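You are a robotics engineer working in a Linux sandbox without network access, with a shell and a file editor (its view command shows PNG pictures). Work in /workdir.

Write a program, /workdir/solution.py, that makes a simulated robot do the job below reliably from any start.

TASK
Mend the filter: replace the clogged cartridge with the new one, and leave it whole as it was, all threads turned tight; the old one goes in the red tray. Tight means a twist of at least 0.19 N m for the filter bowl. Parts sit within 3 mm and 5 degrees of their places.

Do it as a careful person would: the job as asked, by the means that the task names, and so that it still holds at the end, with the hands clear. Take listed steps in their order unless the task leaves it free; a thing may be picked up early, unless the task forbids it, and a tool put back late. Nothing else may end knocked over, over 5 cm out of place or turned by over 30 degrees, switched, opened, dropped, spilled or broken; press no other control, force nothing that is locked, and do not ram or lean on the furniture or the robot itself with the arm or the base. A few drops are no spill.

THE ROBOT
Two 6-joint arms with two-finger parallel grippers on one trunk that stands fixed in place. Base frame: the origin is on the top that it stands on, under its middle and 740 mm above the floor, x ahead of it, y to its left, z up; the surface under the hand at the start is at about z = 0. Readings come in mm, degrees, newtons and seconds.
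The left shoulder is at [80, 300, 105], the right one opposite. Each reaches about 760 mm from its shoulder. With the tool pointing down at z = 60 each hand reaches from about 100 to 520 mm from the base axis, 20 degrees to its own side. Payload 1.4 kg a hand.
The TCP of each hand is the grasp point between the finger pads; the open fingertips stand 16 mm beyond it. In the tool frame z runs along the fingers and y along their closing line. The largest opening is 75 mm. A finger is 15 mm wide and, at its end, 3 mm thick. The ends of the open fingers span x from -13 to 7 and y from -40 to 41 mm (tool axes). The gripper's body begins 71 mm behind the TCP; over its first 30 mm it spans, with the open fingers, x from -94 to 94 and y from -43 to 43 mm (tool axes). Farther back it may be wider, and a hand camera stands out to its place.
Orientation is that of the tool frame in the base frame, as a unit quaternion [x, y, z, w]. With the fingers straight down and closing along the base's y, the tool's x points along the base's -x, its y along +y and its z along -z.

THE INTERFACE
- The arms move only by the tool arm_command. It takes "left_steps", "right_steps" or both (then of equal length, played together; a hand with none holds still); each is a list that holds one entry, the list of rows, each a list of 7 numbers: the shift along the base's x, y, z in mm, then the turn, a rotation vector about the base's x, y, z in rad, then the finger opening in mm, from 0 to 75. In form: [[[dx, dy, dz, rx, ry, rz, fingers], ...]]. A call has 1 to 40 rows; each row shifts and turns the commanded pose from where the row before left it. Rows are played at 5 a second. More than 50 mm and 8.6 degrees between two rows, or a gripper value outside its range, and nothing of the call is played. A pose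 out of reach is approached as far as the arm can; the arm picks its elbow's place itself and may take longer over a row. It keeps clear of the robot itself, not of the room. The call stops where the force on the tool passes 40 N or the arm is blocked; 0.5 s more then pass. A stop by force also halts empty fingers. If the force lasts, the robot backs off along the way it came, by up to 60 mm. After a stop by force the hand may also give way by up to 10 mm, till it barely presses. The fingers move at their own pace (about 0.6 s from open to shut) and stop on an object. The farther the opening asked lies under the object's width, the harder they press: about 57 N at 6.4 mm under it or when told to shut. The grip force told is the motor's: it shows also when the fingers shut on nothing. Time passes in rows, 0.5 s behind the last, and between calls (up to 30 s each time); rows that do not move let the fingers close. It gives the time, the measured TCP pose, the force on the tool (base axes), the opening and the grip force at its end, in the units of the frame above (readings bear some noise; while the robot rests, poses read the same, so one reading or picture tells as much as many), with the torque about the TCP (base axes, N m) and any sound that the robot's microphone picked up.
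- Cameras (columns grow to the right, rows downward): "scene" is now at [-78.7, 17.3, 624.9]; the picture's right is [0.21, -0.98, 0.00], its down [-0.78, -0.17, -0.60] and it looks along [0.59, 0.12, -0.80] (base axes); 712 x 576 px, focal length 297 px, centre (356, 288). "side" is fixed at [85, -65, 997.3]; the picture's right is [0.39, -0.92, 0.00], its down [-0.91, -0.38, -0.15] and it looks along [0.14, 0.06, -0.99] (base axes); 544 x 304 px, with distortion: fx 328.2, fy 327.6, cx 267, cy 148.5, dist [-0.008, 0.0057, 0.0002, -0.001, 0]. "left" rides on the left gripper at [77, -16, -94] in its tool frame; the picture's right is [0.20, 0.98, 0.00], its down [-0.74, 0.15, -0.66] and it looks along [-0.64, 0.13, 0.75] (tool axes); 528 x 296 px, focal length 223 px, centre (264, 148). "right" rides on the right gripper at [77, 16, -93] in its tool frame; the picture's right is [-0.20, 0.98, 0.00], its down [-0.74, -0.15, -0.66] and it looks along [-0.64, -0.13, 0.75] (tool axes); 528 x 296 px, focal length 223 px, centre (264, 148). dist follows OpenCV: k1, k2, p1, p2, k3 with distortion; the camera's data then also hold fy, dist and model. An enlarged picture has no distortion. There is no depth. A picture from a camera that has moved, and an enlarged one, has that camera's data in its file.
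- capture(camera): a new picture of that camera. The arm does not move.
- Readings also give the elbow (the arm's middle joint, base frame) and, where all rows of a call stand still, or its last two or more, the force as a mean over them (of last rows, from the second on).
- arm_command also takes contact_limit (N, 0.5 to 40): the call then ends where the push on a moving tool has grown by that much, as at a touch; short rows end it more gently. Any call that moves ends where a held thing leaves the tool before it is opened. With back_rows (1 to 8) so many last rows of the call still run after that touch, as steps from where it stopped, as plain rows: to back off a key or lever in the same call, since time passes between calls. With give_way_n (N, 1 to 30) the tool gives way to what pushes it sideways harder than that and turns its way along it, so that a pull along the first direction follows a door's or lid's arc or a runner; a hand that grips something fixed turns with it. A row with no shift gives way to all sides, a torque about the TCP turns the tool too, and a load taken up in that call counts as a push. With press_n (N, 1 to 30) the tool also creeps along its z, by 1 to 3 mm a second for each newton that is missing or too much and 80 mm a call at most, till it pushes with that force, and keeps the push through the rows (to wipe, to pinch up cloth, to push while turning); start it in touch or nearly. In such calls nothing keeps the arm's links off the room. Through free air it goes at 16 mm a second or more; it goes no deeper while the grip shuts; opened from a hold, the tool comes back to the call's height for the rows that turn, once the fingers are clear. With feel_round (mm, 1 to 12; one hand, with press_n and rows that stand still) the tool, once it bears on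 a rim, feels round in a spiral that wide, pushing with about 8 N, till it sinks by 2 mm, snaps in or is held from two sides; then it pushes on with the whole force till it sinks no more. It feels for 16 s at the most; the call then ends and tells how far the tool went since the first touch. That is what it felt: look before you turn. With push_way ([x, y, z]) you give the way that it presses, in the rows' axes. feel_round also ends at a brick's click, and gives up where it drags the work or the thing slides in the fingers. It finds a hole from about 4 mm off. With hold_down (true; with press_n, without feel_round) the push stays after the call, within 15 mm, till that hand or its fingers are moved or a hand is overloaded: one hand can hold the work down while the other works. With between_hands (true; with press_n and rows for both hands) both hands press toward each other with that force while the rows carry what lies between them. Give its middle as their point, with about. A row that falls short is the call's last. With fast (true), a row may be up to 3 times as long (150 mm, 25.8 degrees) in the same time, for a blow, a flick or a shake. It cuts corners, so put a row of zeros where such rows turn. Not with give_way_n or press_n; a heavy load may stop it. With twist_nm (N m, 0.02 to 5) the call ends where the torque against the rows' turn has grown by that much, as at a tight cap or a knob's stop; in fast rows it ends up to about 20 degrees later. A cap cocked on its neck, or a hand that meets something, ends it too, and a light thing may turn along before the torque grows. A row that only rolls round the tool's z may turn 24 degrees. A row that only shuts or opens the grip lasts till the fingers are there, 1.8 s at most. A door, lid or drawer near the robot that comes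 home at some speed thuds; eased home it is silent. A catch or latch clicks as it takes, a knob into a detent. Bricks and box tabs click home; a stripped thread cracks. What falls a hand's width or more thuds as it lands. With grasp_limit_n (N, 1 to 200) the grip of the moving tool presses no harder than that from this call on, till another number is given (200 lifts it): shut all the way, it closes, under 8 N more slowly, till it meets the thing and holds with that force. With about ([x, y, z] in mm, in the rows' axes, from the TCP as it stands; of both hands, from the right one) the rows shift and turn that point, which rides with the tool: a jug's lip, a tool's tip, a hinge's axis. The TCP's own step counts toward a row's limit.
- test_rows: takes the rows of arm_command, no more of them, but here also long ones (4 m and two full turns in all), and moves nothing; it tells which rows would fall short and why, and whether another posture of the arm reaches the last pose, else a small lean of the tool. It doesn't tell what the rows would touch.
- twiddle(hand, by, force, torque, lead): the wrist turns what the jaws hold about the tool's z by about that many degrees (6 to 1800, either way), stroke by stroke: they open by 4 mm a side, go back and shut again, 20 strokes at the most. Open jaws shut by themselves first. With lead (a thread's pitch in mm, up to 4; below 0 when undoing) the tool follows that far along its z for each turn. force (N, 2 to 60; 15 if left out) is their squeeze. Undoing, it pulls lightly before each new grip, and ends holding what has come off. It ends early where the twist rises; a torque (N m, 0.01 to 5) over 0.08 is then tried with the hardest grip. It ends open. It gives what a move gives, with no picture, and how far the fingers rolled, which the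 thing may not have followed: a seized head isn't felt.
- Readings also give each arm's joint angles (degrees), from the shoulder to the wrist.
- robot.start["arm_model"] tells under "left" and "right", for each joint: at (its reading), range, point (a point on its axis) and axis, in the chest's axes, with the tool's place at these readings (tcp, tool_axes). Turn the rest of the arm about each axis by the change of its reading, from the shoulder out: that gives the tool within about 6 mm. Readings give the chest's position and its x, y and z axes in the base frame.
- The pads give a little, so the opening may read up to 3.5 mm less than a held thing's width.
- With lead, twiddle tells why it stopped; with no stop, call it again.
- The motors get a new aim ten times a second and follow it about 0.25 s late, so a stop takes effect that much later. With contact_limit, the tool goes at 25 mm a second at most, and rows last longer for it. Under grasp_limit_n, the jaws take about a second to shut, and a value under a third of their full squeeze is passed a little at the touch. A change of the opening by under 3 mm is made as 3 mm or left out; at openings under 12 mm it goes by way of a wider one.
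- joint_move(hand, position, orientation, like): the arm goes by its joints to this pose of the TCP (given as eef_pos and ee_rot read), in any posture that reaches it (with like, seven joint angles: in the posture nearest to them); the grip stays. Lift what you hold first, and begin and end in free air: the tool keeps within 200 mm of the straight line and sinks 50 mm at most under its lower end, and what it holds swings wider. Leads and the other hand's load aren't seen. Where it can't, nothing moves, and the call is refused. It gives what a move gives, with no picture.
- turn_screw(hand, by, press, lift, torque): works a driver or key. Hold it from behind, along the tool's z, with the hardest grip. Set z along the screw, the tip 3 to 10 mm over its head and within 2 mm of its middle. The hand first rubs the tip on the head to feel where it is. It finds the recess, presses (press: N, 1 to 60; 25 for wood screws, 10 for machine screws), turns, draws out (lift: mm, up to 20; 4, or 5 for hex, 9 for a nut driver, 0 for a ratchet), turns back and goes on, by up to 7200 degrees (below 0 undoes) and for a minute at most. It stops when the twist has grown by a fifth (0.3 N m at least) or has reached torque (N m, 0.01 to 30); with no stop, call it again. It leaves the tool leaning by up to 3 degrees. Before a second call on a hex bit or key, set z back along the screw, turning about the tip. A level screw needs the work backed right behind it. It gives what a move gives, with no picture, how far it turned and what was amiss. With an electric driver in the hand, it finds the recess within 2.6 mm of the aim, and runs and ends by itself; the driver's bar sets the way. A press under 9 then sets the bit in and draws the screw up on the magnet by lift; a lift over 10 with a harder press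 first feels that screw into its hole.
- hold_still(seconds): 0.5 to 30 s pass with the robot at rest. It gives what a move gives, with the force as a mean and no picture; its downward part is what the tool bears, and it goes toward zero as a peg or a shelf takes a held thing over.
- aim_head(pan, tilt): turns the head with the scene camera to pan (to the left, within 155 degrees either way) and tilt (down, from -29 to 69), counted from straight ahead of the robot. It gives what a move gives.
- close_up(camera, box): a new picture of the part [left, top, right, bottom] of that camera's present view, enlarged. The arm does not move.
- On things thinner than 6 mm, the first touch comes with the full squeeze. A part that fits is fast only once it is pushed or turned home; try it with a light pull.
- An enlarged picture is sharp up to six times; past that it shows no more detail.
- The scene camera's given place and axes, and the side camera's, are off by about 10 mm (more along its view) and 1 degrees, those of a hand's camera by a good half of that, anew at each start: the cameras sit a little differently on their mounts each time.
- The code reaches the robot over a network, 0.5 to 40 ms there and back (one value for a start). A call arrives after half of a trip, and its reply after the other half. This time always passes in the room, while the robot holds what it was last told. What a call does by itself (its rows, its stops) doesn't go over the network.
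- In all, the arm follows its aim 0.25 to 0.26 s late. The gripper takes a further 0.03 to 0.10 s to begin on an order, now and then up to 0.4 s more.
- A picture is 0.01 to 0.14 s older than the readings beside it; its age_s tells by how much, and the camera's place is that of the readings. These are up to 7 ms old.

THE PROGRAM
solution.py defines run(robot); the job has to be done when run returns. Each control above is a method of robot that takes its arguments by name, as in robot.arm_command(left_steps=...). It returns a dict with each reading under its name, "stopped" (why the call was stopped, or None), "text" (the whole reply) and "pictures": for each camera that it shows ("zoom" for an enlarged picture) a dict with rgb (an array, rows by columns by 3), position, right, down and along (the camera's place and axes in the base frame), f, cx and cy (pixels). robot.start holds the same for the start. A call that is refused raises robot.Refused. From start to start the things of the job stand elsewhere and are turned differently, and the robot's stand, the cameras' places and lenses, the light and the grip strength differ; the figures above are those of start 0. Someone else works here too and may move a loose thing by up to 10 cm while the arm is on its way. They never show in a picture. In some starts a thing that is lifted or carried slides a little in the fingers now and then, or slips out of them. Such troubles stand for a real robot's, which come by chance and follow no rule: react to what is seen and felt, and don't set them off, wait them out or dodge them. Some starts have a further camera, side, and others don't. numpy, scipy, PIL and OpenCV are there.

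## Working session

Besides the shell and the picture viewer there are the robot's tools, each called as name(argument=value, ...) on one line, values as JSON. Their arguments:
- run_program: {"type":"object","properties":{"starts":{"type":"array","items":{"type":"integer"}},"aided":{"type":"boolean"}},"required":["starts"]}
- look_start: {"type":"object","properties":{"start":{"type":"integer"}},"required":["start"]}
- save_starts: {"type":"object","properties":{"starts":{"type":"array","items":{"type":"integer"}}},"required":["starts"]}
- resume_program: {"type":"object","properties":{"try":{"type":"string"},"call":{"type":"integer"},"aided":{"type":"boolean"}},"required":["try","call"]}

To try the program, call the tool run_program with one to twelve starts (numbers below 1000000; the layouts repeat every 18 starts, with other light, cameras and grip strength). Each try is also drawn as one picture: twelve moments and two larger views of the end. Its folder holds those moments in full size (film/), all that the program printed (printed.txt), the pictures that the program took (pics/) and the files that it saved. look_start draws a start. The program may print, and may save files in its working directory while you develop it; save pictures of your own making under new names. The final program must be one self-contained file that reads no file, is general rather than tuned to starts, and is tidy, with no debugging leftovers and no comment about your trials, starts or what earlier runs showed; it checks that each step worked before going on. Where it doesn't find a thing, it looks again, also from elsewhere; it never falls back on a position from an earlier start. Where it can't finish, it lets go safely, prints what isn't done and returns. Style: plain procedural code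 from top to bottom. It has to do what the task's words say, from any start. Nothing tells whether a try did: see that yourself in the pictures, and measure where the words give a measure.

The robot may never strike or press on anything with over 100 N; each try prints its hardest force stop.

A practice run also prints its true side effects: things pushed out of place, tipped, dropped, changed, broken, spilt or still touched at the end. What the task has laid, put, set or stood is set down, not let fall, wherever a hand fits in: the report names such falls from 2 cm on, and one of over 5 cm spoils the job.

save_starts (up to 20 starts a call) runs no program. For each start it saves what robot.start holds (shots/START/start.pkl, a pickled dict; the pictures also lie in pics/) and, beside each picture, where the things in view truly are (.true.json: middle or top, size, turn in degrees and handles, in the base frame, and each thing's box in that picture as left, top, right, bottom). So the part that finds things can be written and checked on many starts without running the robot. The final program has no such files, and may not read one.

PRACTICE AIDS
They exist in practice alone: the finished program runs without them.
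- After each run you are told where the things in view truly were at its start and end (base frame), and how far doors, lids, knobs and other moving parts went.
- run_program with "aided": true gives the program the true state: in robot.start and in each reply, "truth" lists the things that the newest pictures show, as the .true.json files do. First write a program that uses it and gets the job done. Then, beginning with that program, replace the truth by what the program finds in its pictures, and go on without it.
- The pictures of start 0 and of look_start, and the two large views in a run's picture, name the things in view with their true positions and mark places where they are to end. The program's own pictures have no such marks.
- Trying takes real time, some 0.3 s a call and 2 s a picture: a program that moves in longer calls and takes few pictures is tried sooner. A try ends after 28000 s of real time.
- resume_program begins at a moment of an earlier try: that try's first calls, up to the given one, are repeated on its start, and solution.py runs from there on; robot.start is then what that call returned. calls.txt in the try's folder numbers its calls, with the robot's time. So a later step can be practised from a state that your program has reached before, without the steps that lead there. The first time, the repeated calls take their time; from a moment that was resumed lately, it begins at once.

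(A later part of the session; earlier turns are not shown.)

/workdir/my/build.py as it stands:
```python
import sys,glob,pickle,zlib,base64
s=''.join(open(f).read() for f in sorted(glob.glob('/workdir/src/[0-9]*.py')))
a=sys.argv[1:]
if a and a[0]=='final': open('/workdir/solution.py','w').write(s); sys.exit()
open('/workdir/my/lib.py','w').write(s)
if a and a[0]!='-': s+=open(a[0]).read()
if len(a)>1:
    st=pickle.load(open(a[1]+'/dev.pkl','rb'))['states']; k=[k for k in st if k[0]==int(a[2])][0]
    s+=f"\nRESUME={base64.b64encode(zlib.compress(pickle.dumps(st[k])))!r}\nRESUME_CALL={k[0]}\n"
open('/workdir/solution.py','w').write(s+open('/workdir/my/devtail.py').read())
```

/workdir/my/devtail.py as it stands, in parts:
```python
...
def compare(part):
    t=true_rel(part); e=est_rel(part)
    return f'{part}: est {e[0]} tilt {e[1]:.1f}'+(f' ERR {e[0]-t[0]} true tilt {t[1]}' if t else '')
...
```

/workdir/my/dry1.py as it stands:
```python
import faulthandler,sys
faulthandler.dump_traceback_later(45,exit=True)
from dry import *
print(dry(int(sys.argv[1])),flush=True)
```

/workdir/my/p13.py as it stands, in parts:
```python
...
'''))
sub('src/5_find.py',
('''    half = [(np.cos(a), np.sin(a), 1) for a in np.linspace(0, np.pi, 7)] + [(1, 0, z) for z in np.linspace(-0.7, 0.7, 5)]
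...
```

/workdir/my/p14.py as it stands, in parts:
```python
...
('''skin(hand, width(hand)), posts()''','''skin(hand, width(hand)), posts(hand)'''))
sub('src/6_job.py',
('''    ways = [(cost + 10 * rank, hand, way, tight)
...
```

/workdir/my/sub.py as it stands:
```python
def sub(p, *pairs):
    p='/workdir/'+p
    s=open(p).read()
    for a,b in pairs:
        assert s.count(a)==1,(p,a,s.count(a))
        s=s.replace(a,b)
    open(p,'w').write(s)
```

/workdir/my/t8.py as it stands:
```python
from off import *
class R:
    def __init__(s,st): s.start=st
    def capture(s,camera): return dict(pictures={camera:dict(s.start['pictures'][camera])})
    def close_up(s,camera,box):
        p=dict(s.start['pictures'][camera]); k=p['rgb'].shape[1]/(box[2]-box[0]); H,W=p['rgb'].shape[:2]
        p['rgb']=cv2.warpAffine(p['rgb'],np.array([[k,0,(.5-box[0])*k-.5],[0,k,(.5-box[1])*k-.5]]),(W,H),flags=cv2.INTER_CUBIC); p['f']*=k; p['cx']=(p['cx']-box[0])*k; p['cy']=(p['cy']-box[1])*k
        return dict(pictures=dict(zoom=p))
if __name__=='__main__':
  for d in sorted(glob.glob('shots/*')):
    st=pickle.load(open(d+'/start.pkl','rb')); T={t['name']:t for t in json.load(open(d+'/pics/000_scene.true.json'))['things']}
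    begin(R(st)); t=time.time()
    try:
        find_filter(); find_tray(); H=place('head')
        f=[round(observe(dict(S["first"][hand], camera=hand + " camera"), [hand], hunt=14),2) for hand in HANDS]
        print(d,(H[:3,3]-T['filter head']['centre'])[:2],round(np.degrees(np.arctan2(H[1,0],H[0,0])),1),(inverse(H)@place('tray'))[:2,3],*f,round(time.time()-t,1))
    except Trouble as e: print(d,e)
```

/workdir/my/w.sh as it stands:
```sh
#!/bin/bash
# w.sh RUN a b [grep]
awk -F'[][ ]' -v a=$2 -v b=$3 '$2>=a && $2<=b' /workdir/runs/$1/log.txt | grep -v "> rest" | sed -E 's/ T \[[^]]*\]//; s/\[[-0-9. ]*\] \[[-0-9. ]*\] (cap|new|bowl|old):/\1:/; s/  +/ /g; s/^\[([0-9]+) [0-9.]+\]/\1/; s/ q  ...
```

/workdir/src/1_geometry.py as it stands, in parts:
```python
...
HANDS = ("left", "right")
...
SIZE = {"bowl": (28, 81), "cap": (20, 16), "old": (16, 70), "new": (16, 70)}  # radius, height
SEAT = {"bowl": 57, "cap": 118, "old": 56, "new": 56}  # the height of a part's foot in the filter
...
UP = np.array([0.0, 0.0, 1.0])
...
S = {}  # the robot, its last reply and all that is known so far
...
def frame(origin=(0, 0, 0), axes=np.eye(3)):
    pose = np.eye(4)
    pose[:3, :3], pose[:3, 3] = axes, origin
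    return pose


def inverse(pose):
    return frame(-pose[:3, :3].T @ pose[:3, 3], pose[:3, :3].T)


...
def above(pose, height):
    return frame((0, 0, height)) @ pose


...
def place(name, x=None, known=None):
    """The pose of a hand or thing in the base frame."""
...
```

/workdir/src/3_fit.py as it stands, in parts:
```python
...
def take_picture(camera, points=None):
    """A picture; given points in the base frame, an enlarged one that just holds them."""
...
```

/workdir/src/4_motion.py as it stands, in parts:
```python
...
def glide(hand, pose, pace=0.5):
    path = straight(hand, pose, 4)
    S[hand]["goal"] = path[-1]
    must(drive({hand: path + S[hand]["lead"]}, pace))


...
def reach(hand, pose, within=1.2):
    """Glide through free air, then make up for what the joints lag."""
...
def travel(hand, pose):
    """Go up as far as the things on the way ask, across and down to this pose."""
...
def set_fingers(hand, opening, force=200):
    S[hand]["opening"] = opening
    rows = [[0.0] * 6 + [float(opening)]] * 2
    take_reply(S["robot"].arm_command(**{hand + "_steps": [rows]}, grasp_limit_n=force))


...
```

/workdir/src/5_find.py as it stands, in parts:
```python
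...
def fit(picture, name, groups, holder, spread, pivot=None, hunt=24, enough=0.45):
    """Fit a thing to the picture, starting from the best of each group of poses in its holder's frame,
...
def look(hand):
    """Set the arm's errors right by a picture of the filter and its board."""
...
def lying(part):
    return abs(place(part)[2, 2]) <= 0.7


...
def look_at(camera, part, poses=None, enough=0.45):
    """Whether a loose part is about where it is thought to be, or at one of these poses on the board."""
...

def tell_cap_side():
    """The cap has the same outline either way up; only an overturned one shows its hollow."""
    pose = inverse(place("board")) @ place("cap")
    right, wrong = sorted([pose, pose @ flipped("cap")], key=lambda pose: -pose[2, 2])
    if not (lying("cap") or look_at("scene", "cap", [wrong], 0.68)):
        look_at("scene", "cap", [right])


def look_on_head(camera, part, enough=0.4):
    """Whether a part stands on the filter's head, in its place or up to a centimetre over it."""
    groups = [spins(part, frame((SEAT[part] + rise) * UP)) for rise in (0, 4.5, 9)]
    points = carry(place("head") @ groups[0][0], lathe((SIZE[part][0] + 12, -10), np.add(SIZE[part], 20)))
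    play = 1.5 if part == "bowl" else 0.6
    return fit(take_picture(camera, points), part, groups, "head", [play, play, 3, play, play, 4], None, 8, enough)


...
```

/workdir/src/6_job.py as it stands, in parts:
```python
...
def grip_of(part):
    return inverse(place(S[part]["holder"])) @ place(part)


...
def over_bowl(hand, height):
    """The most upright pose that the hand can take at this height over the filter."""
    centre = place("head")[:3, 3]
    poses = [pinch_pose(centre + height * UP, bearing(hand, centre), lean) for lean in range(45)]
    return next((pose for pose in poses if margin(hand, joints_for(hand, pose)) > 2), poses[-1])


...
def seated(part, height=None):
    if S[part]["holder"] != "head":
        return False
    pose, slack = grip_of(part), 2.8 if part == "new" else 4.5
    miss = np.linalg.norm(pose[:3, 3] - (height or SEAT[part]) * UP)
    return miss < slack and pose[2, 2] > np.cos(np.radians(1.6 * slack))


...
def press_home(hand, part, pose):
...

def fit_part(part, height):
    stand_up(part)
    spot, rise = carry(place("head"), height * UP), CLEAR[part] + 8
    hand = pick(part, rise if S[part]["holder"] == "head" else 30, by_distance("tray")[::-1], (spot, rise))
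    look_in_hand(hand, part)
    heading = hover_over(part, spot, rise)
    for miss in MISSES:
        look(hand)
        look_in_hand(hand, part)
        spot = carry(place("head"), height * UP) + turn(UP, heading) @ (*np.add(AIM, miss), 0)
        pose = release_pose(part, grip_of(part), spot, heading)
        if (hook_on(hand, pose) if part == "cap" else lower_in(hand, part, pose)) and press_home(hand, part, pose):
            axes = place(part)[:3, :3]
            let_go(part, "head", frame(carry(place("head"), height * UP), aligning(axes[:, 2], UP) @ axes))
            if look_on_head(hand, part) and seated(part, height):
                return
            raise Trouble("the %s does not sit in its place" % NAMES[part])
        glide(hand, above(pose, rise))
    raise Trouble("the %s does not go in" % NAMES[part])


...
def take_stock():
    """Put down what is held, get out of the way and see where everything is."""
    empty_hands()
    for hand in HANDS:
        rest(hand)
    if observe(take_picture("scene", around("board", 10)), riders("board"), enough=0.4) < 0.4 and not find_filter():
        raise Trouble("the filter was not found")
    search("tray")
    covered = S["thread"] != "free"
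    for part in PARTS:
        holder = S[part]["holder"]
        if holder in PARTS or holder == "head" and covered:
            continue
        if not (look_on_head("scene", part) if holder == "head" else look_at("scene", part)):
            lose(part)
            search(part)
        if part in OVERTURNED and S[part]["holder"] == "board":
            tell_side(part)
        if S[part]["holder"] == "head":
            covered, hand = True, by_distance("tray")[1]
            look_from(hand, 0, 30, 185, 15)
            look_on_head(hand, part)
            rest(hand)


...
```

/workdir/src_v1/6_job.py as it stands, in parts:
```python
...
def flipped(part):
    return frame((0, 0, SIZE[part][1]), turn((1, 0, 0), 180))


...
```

View /workdir/my/v1.png

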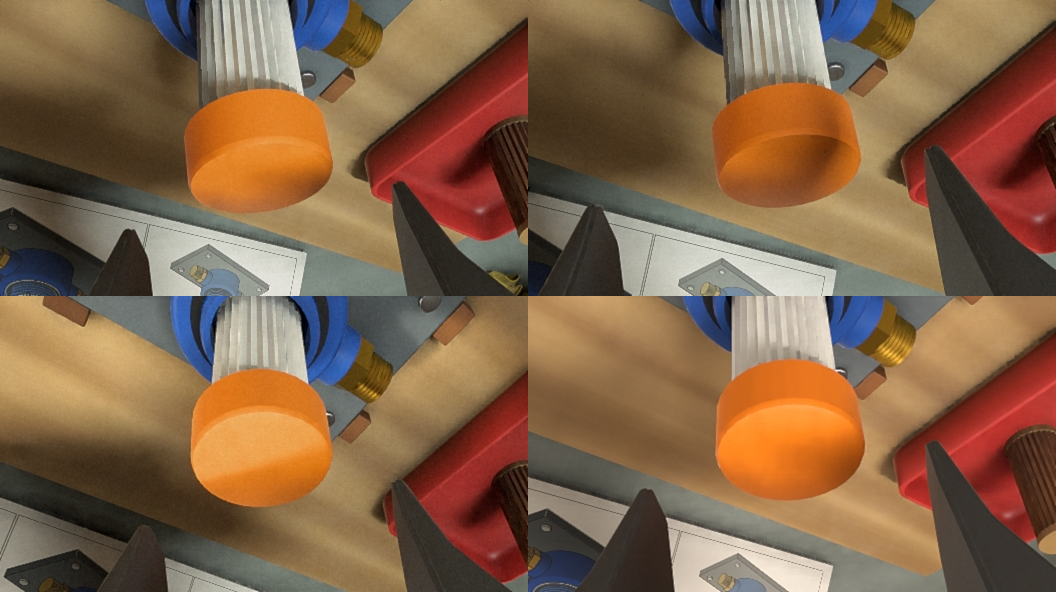

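```bash
cd /workdir; cp -r src src_v9; cat > my/p15.py <<'E'
from sub import sub
sub('src/5_find.py',
('''def tell_cap_side():
    """The cap has the same outline either way up; only an overturned one shows its hollow."""
    pose = inverse(place("board")) @ place("cap")
    right, wrong = sorted([pose, pose @ flipped("cap")], key=lambda pose: -pose[2, 2])
    if not (lying("cap") or look_at("scene", "cap", [wrong], 0.68)):
        look_at("scene", "cap", [right])
''','''def tell_side(part):
    """The cap and the bowl have much the same outline either way up. They count as overturned
    only if the cap shows its hollow, or the bowl's ribs fit clearly better that way."""
    pose = inverse(place("board")) @ place(part)
    right, wrong = sorted([pose, pose @ flipped(part)], key=lambda pose: -pose[2, 2])
    share = look_at("scene", part, [right])
    look_at("scene", part, [wrong], 0.68 if part == "cap" else max(0.6, share + 0.14))
'''),
('''    play = 1.5 if part == "bowl" else 0.6
    return fit(take_picture(camera, points), part, groups, "head", [play, play, 3, play, play, 4], None, 8, enough)
''','''    play, tilt = {"bowl": (1.5, 1.5), "cap": (0.6, 4)}.get(part, (0.6, 0.6))
    return fit(take_picture(camera, points), part, groups, "head", [play, play, 3, tilt, tilt, 4], None, 8, enough)
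'''))
sub('src/6_job.py',
('''        if part in OVERTURNED and S[part]["holder"] == "board":
''','''        if part in ("bowl", "cap") and S[part]["holder"] == "board" and not lying(part):
'''),
('''    pose, slack = grip_of(part), 2.8 if part == "new" else 4.5
    miss = np.linalg.norm(pose[:3, 3] - (height or SEAT[part]) * UP)
    return miss < slack and pose[2, 2] > np.cos(np.radians(1.6 * slack))
''','''    pose, slack, tilt = grip_of(part), 2.8 if part == "new" else 4.5, 7.2 if part == "bowl" else 4.7
    miss = np.linalg.norm(pose[:3, 3] - (height or SEAT[part]) * UP)
    return miss < slack and pose[2, 2] > np.cos(np.radians(tilt))
'''),
('''def fit_part(part, height):
''','''def level_cap(hand):
    """Press a cocked cap level with the shut fingertips, on its high side."""
    pose = frame(-50 * place("cap")[:3, 2] * (1, 1, 0)) @ over_bowl(hand, SEAT["cap"] + SIZE["cap"][1] + 7)
    travel(hand, above(pose, 25))
    look(hand)
    set_fingers(hand, 0, 30)
    reach(hand, above(pose, 12))
    glide(hand, pose, 0.2)
    press_home(hand, "cap", pose)
    glide(hand, above(pose, 25))
    set_fingers(hand, 75)
    look(hand)


def fit_part(part, height):
'''),
('''            if look_on_head(hand, part) and seated(part, height):
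                return
''','''            if part == "cap" and look_on_head(hand, part) and not seated(part):
                level_cap(hand)
            if look_on_head(hand, part) and seated(part, height):
                return
'''))
E
PYTHONPATH=my python3 my/p15.py
cat > my/e44.py <<'E'

def resumed():
    for h in HANDS: S[h].setdefault("failed",[])
    hand='right'
    look_on_head(hand,'cap'); print(compare('cap'), seated('cap'))
    level_cap(hand)
    look_on_head(hand,'cap'); print(compare('cap'), seated('cap'))
E
python3 my/build.py my/e44.py runs/045_start308 242 && echo ok
```

```text
ok
```

resume_program(try="045_start308", call=242, aided=true)

```text
start 308: the program ran to its end; ended at 331 s after 1 calls; force stops 0; side effects: none; picture: runs/054_start308/film.png
truly, at the start (base frame, mm): new cartridge middle [328.0, -241.0, 47.0], turned -56.0 degrees; centring cap middle [300.0, -50.0, 126.0], turned -90.0 degrees; filter bowl middle [300.0, -50.0, 98.0], turned -90.0 degrees; clogged cartridge middle [300.0, -50.0, 91.0], turned -90.0 degrees; scrap tray top [310.0, 155.0, 16.0], turned -90.0 degrees; yellow t-shirt middle [526.0, 406.0, 35.0], its own corners (two of the hem, then the upper outer ends) [[622.0, 420.0, 2.0], [535.0, 440.0, 2.0], [450.0, 473.0, 1.0], [565.0, 319.0, 1.0]], the middle of its top edge [440.0, 356.0, 9.0], 22% lying open; red tray middle [310.0, 155.0, 27.0], turned -90.0 degrees; teal t-shirt middle [439.0, -458.0, 29.0], its own corners (two of the hem, then the upper outer ends) [[493.0, -442.0, 1.0], [481.0, -505.0, 1.0], [447.0, -558.0, 2.0], [394.0, -442.0, 1.0]], the middle of its top edge [444.0, -512.0, 27.0], 21% lying open; filter parts board middle [345.0, -50.0, 12.0],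 turned -90.0 degrees; filter head middle [300.0, -50.0, 42.0], turned -90.0 degrees; filter leaflet middle [608.0, -49.0, 133.0], turned -85.0 degrees
truly, at the end (base frame, mm): new cartridge middle [301.0, -50.0, 91.0], turned -23.0 degrees; centring cap middle [302.0, -49.0, 128.0], turned -7.0 degrees; filter bowl middle [409.0, -186.0, 53.0], turned -93.0 degrees; clogged cartridge middle [309.0, 156.0, 51.0], turned 87.0 degrees; scrap tray top [310.0, 155.0, 16.0], turned -90.0 degrees; filter head middle [301.0, -50.0, 42.0], turned -90.0 degrees; filter parts board middle [345.0, -50.0, 12.0], turned -90.0 degrees; red tray middle [310.0, 155.0, 27.0], turned -90.0 degrees; filter leaflet middle [608.0, -49.0, 133.0], turned -85.0 degrees; yellow t-shirt middle [526.0, 406.0, 35.0], its own corners (two of the hem, then the upper outer ends) [[622.0, 420.0, 2.0], [535.0, 440.0, 2.0], [450.0, 473.0, 1.0], [565.0, 319.0, 1.0]], the middle of its top edge [440.0, 356.0, 9.0], 22% lying open
cap: est [  1.3   0.6 129. ] tilt 10.3 ERR [ 0.3 -0.4  1. ] true tilt 10 False
1697, in resumed
    level_cap(hand)
    ~~~~~~~~~^^^^^^
  File "solution.py", line 1483, in level_cap
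    travel(hand, above(pose, 25))
    ~~~~~~^^^^^^^^^^^^^^^^^^^^^^^
  File "solution.py", line 685, in travel
    raise Trouble("a pose is out of reach")
<run_path>.Trouble: a pose is out of reach
```

```bash
cd /workdir; cat > my/p16.py <<'E'
from sub import sub
sub('src/6_job.py',
('''    pose = frame(-50 * place("cap")[:3, 2] * (1, 1, 0)) @ over_bowl(hand, SEAT["cap"] + SIZE["cap"][1] + 7)
    travel(hand, above(pose, 25))
''','''    pose = frame(-50 * place("cap")[:3, 2] * (1, 1, 0)) @ above(over_bowl(hand, SEAT["cap"] + 58), -35)
    travel(hand, above(pose, 25))
'''))
E
PYTHONPATH=my python3 my/p16.py; python3 my/build.py my/e44.py runs/045_start308 242 && echo ok
```

```text
ok
```

resume_program(try="045_start308", call=242, aided=true)

```text
start 308: the program ran to its end; ended at 350 s after 19 calls; force stops 0; side effects: none; picture: runs/055_start308/film.png
truly, at the start (base frame, mm): new cartridge middle [328.0, -241.0, 47.0], turned -56.0 degrees; centring cap middle [300.0, -50.0, 126.0], turned -90.0 degrees; filter bowl middle [300.0, -50.0, 98.0], turned -90.0 degrees; clogged cartridge middle [300.0, -50.0, 91.0], turned -90.0 degrees; scrap tray top [310.0, 155.0, 16.0], turned -90.0 degrees; yellow t-shirt middle [526.0, 406.0, 35.0], its own corners (two of the hem, then the upper outer ends) [[622.0, 420.0, 2.0], [535.0, 440.0, 2.0], [450.0, 473.0, 1.0], [565.0, 319.0, 1.0]], the middle of its top edge [440.0, 356.0, 9.0], 22% lying open; red tray middle [310.0, 155.0, 27.0], turned -90.0 degrees; teal t-shirt middle [439.0, -458.0, 29.0], its own corners (two of the hem, then the upper outer ends) [[493.0, -442.0, 1.0], [481.0, -505.0, 1.0], [447.0, -558.0, 2.0], [394.0, -442.0, 1.0]], the middle of its top edge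 [444.0, -512.0, 27.0], 21% lying open; filter parts board middle [345.0, -50.0, 12.0], turned -90.0 degrees; filter head middle [300.0, -50.0, 42.0], turned -90.0 degrees; filter leaflet middle [608.0, -49.0, 133.0], turned -85.0 degrees
truly, at the end (base frame, mm): new cartridge middle [301.0, -50.0, 91.0], turned -23.0 degrees; centring cap middle [302.0, -50.0, 127.0], turned -6.0 degrees; filter bowl middle [409.0, -186.0, 53.0], turned -93.0 degrees; clogged cartridge middle [309.0, 156.0, 51.0], turned 87.0 degrees; scrap tray top [310.0, 155.0, 16.0], turned -90.0 degrees; filter head middle [301.0, -50.0, 42.0], turned -90.0 degrees; filter parts board middle [345.0, -50.0, 12.0], turned -90.0 degrees; red tray middle [310.0, 155.0, 27.0], turned -90.0 degrees; filter leaflet middle [608.0, -49.0, 133.0], turned -85.0 degrees; yellow t-shirt middle [526.0, 406.0, 35.0], its own corners (two of the hem, then the upper outer ends) [[622.0, 420.0, 2.0], [535.0, 440.0, 2.0], [450.0, 473.0, 1.0], [565.0, 319.0, 1.0]], the middle of its top edge [440.0, 356.0, 9.0], 22% lying open
cap: est [  1.4   0.7 128.6] tilt 10.1 ERR [ 0.4 -0.3  0.6] true tilt 10 False
cap: est [  0.2   0.1 127.9] tilt 0.6 ERR [-0.8  0.1  0.9] true tilt 2 True
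```

```bash
cd /workdir/my; ./w.sh 055_start308 0 999 . 170
```

```text
243 observe 243 right ['cap'] share 0.91 cap: est [ 1.4 0.7 128.6] tilt 10.1 ERR [ 0.4 -0.3 0.6] true tilt 10
243 observe 243 right ['cap'] share 0.90 cap: est [ 1.3 0.7 128.8] tilt 10.2 ERR [ 0.3 -0.3 0.8] true tilt 10
243 observe 243 right ['cap'] share 0.91 cap: est [ 1.3 0.6 129. ] tilt 10.3 ERR [ 0.3 -0.4 1. ] true tilt 10
245 observe 245 right ['head', 'board'] share 0.96 [-0.2 0.1 0.2] [0.1 0. 0. ]
246 set_fingers(1) right at [295.5 -66.5 173.7] off [ 0.6 -1.4 -1.3] [ 0.2 0.4 -0.3] F [0.0, 0.7, -0.4] w 0.0 0.0
249 reach(3) right at [294.7 -65.5 160.9] off [-0.3 -0.3 -1. ] [ 0. 0. -0.2] F [-0.5, -0.9, 0.3] w 0.0 0.1
251 press(1) right at [294.9 -64.4 155.8] off [-0.1 0.8 5.9] [ 0.6 -0.8 -0.2] F [0.5, 0.4, 6.3] w 0.0 0.0
252 press(1) right at [293.8 -66.2 151.9] off [-1.1 -1. 2. ] [-0.1 -0.3 -0. ] F [-1.0, 0.4, 5.6] w 0.0 0.1
253 press(1) right at [294. -67.2 149.9] off [-0.9 -2. 0. ] [-0.5 0.2 -0.1] F [-0.3, -1.4, 11.0] w 0.0 0.2
254 press(1) right at [293.8 -67.5 149.5] off [-1.1 -2.3 -0.4] [-0.6 -0. -0.2] F [-0.7, -0.7, 17.0] w 0.0 0.2
255 press(1) right at [293. -67.3 149.2] off [-1.9 -2.1 -0.7] [-0.7 0. 0.1] F [-0.9, -1.0, 20.2] w 0.0 0.1
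256 press(1) right at [293.6 -68.4 147.4] off [-1.3 -3.2 -2.4] [-1.2 0.2 -0.1] F [-1.8, -1.2, 24.5] w 0.0 0.1
257 press(1) right at [293.7 -66.7 150.7] off [-1.2 -1.5 0.9] [-0.3 -0. 0. ] F [0.4, 0.3, 2.3] w 0.0 0.1
259 set_fingers(1) right at [295.9 -64. 176.4] off [1. 1.2 1.5] [ 0.3 -0.5 -0. ] F [0.6, 0.1, 0.5] w 75.1 0.1
260 observe 260 right ['head', 'board'] share 0.96 [ 0.4 -0.4 0.1] [ 0. -0.1 -0. ]
261 observe 261 right ['cap'] share 0.85 cap: est [ 0.2 0.1 127.6] tilt 0.7 ERR [-0.8 0.1 0.6] true tilt 2
261 observe 261 right ['cap'] share 0.86 cap: est [ 0.2 0.1 127.9] tilt 0.6 ERR [-0.8 0.1 0.9] true tilt 2
261 observe 261 right ['cap'] share 0.84 cap: est [ 0.1 0. 128.1] tilt 0.9 ERR [-0.9 0. 1.1] true tilt 2
261 real 28.719194412231445 cpu 1.051061531
```

```bash
cd /workdir; python3 my/build.py -; (time (seq 0 17 | OMP_NUM_THREADS=1 timeout 560 xargs -P2 -n1 python3 my/dry1.py | cut -c1-220)) 2>&1 | tail -30
```

```text
0: bowl:r0/16/75 ->bowl[35, -165] cap:r0/10/66 meet14,14 ->old[0, 0] ->cap[5, -255] new:r0/10/58 the new cartridge gave way under the push ->new[80, -90] new:r0/10/58 the new cartridge gave way under the push ->new[80, -
1: bowl:r0/19/75 ->bowl[35, -165] cap:r0/13/66 meet17,14 ->old[0, 0] ->cap[80, -90] new:r0/10/58 the new cartridge gave way under the push ->new[5, -255] new:r0/10/58 the new cartridge gave way under the push ->new[5, -2
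2: bowl:r0/16/75 ->bowl[65, -135] cap:r0/10/66 meet15,14 ->old[0, 0] ->cap[-25, -270] new:r0/10/58 the new cartridge gave way under the push ->new[80, 0] new:r0/10/58 the new cartridge gave way under the push ->new[80, 0
3: bowl:r0/19/75 ->bowl[-10, -240] cap:r0/13/66 meet17,14 ->old[0, 0] ->cap[35, -150] new:l81/1/58 meet20,20 ->new[-100, -210] new:r0/10/58 the new cartridge gave way under the push ->new[-100, -210] new:r0/10/58 the new
5: bowl:r0/16/75 ->bowl[35, -195] cap:r0/10/66 meet15,14 ->old[0, 0] ->cap[-25, -270] new:r0/10/58 the new cartridge gave way under the push ->new[80, -120] new:r0/10/58 the new cartridge gave way under the push ->new[80
4: bowl:r0/16/75 ->bowl[35, -165] cap:r0/10/66 meet15,14 ->old[0, 0] ->cap[5, -255] new:r0/10/58 the new cartridge gave way under the push ->new[80, -90] new:r0/10/58 the new cartridge gave way under the push ->new[80, -
6: bowl:r0/19/75 ->bowl[-10, -240] cap:r0/13/66 meet17,14 ->old[0, 0] ->cap[35, -150] new:r0/10/58 the new cartridge gave way under the push ->new[-100, -210] new:r0/10/58 the new cartridge gave way under the push ->new[
7: bowl:r0/22/75 ->bowl[35, -180] cap:r0/16/66 meet13,14 ->old[0, 0] ->cap[80, -90] new:r0/13/58 the new cartridge gave way under the push ->new[5, -270] new:r0/13/58 the new cartridge gave way under the push ->new[5, -2
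8: bowl:r0/16/75 ->bowl[35, -165] cap:r0/10/66 meet15,14 ->old[0, 0] ->cap[5, -255] new:r-20/10/58 the new cartridge gave way under the push ->new[80, -90] new:r0/10/58 the new cartridge gave way under the push ->new[80,
9: bowl:r0/16/75 ->bowl[50, -150] cap:r0/10/66 meet15,14 ->old[0, 0] ->cap[-100, -270] new:r-40/10/58 the new cartridge gave way under the push ->new[80, 0] new:r0/10/58 the new cartridge gave way under the push ->new[80
10: bowl:r0/13/75 ->bowl[-85, -270] cap:r0/10/66 meet15,14 ->old[0, 0] ->cap[65, -120] new:r0/10/58 the new cartridge gave way under the push ->new[5, -225] new:r0/10/58 the new cartridge gave way under the push ->new[5,
11: bowl:r0/19/75 ->bowl[-10, -240] cap:r0/13/66 meet17,14 ->old[0, 0] ->cap[-100, -270] new:r0/10/58 the new cartridge gave way under the push ->new[35, -150] new:r0/10/58 the new cartridge gave way under the push ->new
12: bowl:r0/19/75 ->bowl[-10, -240] cap:r0/13/66 meet17,14 ->old[0, 0] ->cap[35, -150] new:r0/13/58 the new cartridge gave way under the push ->new[-100, -210] new:r0/13/58 the new cartridge gave way under the push ->new
13: bowl:r0/16/75 ->bowl[35, -165] cap:r0/10/66 meet15,14 ->old[0, 0] ->cap[5, -255] new:r-65/1/58 meet20,20 ->new[80, 105] new:r0/19/58 the new cartridge gave way under the push ->new[80, -90] new:r0/10/58 the new cartr
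14: bowl:r0/22/75 ->bowl[-10, -240] cap:r0/16/66 meet14,14 ->old[0, 0] ->cap[35, -150] new:r0/16/58 the new cartridge gave way under the push ->new[-100, -210] new:r0/16/58 the new cartridge gave way under the push ->new
15: bowl:r0/16/75 ->bowl[35, -165] cap:r0/10/66 meet15,14 ->old[0, 0] ->cap[-25, -270] new:r0/10/58 the new cartridge gave way under the push ->new[-100, -225] new:r-20/10/58 the new cartridge gave way under the push ->n
16: bowl:r0/16/75 ->bowl[-10, -240] cap:r0/10/66 meet15,14 ->old[0, 0] ->cap[80, 0] new:r0/10/58 the new cartridge gave way under the push ->new[50, -135] new:r0/10/58 the new cartridge gave way under the push ->new[50, 
17: bowl:r0/19/75 ->bowl[35, -165] cap:r0/13/66 meet16,14 ->old[0, 0] ->cap[5, -255] new:r0/10/58 the new cartridge gave way under the push ->new[80, -90] new:r0/10/58 the new cartridge gave way under the push ->new[80, 

real	2m30.202s
user	4m39.787s
sys	0m1.664s
```

```bash
cd /workdir; cat my/dry1.py; ls my/dry*; grep -n "def press_home" -A10 src/6_job.py
```

```text
import faulthandler,sys
faulthandler.dump_traceback_later(45,exit=True)
from dry import *
print(dry(int(sys.argv[1])),flush=True)
my/dry.py
my/dry1.py
my/dry2.py
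495:def press_home(hand, part, pose):
496-    for force in PUSHES[part]:
497-        press(hand, -force * UP)
498-        if place(hand)[2, 3] < pose[2, 3] - 8 - 0.4 * force:
499-            glide(hand, above(pose, CLEAR[part]))
500-            raise Trouble("the %s gave way under the push" % NAMES[part])
501-    press(hand, -2 * UP)
502-    return place(hand)[2, 3] < pose[2, 3] + 4
503-
504-
505-def level_cap(hand):
```

```bash
cd /workdir; cat my/dry.py
```

```text
from t8 import *
import sys,traceback
g=fit.__globals__
class Dry(R):
    class Refused(Exception): pass
    def __init__(s,st):
        s.start=st; s.r={k:v for k,v in st.items()}; s.t=0; s.calls=0; s.low=99; s.pose={}; s.turned=0
    def reply(s): return dict(s.r,stopped=s.stop,text='',t=s.t)
    def hold_still(s,seconds): s.stop=None; return s.reply()
    def arm_command(s,**k):
        s.calls+=1; s.stop=None
        for h in HANDS:
            rows=k.get(h+'_steps')
            if not rows: continue
            P=s.pose.get(h,read_pose(h)); q=S[h]['joints']; rows=rows[0]; assert len(rows)<=40
            for r in rows:
                assert np.linalg.norm(r[:3])<=50 and np.linalg.norm(r[3:6])<=.15,r
                P=frame(P[:3,3]+r[:3],turn_by(np.degrees(r[3:6]))@P[:3,:3]); q=solve(h,P,q)
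            s.t+=len(rows)*.2+.5; s.pose[h]=P; s.r[h+'_eef_pos']=P[:3,3]; s.r[h+'_ee_rot']=Rotation.from_matrix(P[:3,:3]).as_quat(); s.r[h+'_joint angles']=list(np.insert(q,2,0))
            w=rows[-1][6]
            if w==0 and s.r[h+'_grip_width']>0 and s.r.get(h+'open',1):
                c=carry(true_pose(h,q),PINCH*UP); d={p:min(np.linalg.norm(carry(place(p),z*UP)-c) for z in np.linspace(3,SIZE[p][1]-3,30))-(3 if p=='bowl' else 0) for p in PARTS if p in S}
                if d['bowl']<5: d['bowl']=-9
                p=min(d,key=d.get); s.r[h+'_grip_width']=2*SIZE[p][0]-1 if d[p]<8 else 0; s.r[h+'open']=0
            elif w: s.r[h+'_grip_width']=w; s.r[h+'open']=1
            if 'twist_nm' in k:
                s.turned+=1
                if s.turned>7: s.stop='twist'; s.r[h+'_wrist_torque']=[0,0,.5]; S['bowl']['pose'][2,3]=57
        return s.reply()
real={k:g[k] for k in ('fit','observe','search','take_picture','plan_grip','set_down','plan_meeting','find_filter')}
def dry(n,verbose=False,setup=None):
    d=f'shots/{n}'; st=pickle.load(open(d+'/start.pkl','rb')); T={t['name']:t for t in json.load(open(d+'/pics/000_scene.true.json'))['things']}
    g.update(real); r=Dry(st); out=[]
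    def ff():
        real['find_filter'](); find_tray('scene'); H=place('head'); tn=T['new cartridge']
        c=np.array(tn['centre'])-np.array(T['filter head']['centre'])*(1,1,0)+H[:3,3]
        assume('new',inverse(place('board'))@frame(c,np.eye(3) if tn['tilt']<45 else turn((0,1,0),90))@frame(-35*UP),'board',[1]*6)
        g.update(fit=lambda *a,**k:not(a[1]=='old' and a[-1]==0.6),observe=lambda *a,**k:1,search=lambda n:None,take_picture=lambda *a:None,find_filter=lambda:True); return True
    def pg(*a):
        h,w,o=real['plan_grip'](*a); P=stance(a[0])@w; hd=np.degrees(np.arctan2(-P[1,0],-P[0,0])); out.append(f'{a[0]}:{h[0]}{(hd-bearing(h,place(a[0])[:3,3])+180)%360-180:.0f}/{np.degrees(np.arccos(-P[2,2])):.0f}/{o}'); return h,w,o
    def sd(p,h,spot): out.append(f'->{p}{spot[:2].astype(int).tolist()}'); return real['set_down'](p,h,spot)
    def pm(h,e):
        m,i=real['plan_meeting'](h,e); E=m@inverse(place(h))@e; out.append(f'meet{ease(h,m):.0f},{ease(other(h),E@i):.0f}'); return m,i
    g.update(find_filter=ff,plan_grip=pg,set_down=sd,plan_meeting=pm,print=lambda *a:out.append(str(a[0])))
    t=time.time()
    try: run(r)
    except Exception: out.append(traceback.format_exc()[-600:])
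    return f'{n}: '+' '.join(out)+f' calls {r.calls} t {r.t:.0f} cpu {time.time()-t:.0f}'
if __name__=='__main__':
    from multiprocessing import Pool
    for l in Pool(2).imap(dry,[int(a) for a in sys.argv[1:]] or range(18)): print(l)
```

```bash
cd /workdir; sed -i 's/g.update(find_filter=ff,plan_grip=pg,/g.update(press=lambda *a:None,find_filter=ff,plan_grip=pg,/' my/dry.py; (time (seq 0 17 | OMP_NUM_THREADS=1 timeout 560 xargs -P2 -n1 python3 my/dry1.py | sed -E 's/->[a-z]+\[[^]]*\] //g' | cut -c1-220)) 2>&1 | tail -22
```

```text
0: bowl:r0/16/75 cap:r0/10/66 meet14,14 new:r0/10/58 cap:r0/10/66 bowl:r0/19/75 The filter is mended. calls 160 t 273 cpu 5
1: bowl:r0/19/75 cap:r0/13/66 meet17,14 new:r0/10/58 cap:r-60/13/66 bowl:r0/22/75 The filter is mended. calls 163 t 290 cpu 6
2: bowl:r0/16/75 cap:r0/10/66 meet15,14 new:r0/10/58 cap:r20/10/66 bowl:r0/19/75 The filter is mended. calls 160 t 272 cpu 5
3: bowl:r0/19/75 cap:r0/13/66 meet17,14 new:l81/1/58 meet20,20 new:r0/10/58 cap:r-40/13/66 bowl:r0/22/75 The filter is mended. calls 188 t 326 cpu 7
4: bowl:r0/16/75 cap:r0/10/66 meet15,14 new:r0/10/58 cap:r0/10/66 bowl:r0/19/75 The filter is mended. calls 160 t 273 cpu 5
5: bowl:r0/16/75 cap:r0/10/66 meet15,14 new:r0/10/58 cap:r40/10/66 bowl:r0/16/75 The filter is mended. calls 160 t 275 cpu 5
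6: bowl:r0/19/75 cap:r0/13/66 meet17,14 new:r0/10/58 cap:r-40/13/66 bowl:r0/22/75 The filter is mended. calls 163 t 288 cpu 6
7: bowl:r0/22/75 cap:r0/16/66 meet13,14 new:r0/13/58 cap:r-20/13/66 bowl:r0/22/75 The filter is mended. calls 163 t 290 cpu 6
8: bowl:r0/16/75 cap:r0/10/66 meet15,14 new:r-20/10/58 cap:r0/10/66 bowl:r0/19/75 The filter is mended. calls 160 t 273 cpu 5
9: bowl:r0/16/75 cap:r0/10/66 meet15,14 new:r-40/10/58 cap:r-40/10/66 bowl:r0/16/75 The filter is mended. calls 160 t 277 cpu 5
10: bowl:r0/13/75 cap:r0/10/66 meet15,14 new:r0/10/58 cap:r0/10/66 bowl:r-20/16/75 The filter is mended. calls 160 t 277 cpu 5
11: bowl:r0/19/75 cap:r0/13/66 meet17,14 new:r0/10/58 cap:r20/13/66 bowl:r0/22/75 The filter is mended. calls 160 t 272 cpu 6
12: bowl:r0/19/75 cap:r0/13/66 meet17,14 new:r0/13/58 cap:r-40/13/66 bowl:r0/22/75 The filter is mended. calls 163 t 289 cpu 6
13: bowl:r0/16/75 cap:r0/10/66 meet15,14 new:r-65/1/58 meet20,20 new:r0/19/58 cap:r0/10/66 bowl:r0/19/75 The filter is mended. calls 185 t 313 cpu 6
14: bowl:r0/22/75 cap:r0/16/66 meet14,14 new:r0/16/58 cap:r-60/16/66 bowl:r0/25/75 The filter is mended. calls 163 t 292 cpu 7
15: bowl:r0/16/75 cap:r0/10/66 meet15,14 new:r0/10/58 cap:r40/10/66 bowl:r0/16/75 The filter is mended. calls 160 t 273 cpu 5
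16: bowl:r0/16/75 cap:r0/10/66 meet15,14 new:r0/10/58 cap:r0/10/66 bowl:r0/16/75 The filter is mended. calls 160 t 271 cpu 4
17: bowl:r0/19/75 cap:r0/13/66 meet16,14 new:r0/10/58 cap:r0/10/66 bowl:r0/19/75 The filter is mended. calls 160 t 272 cpu 5

real	0m53.271s
user	1m41.391s
sys	0m1.116s
```

```bash
cd /workdir; python3 my/build.py -; echo built
```

```text
built
```

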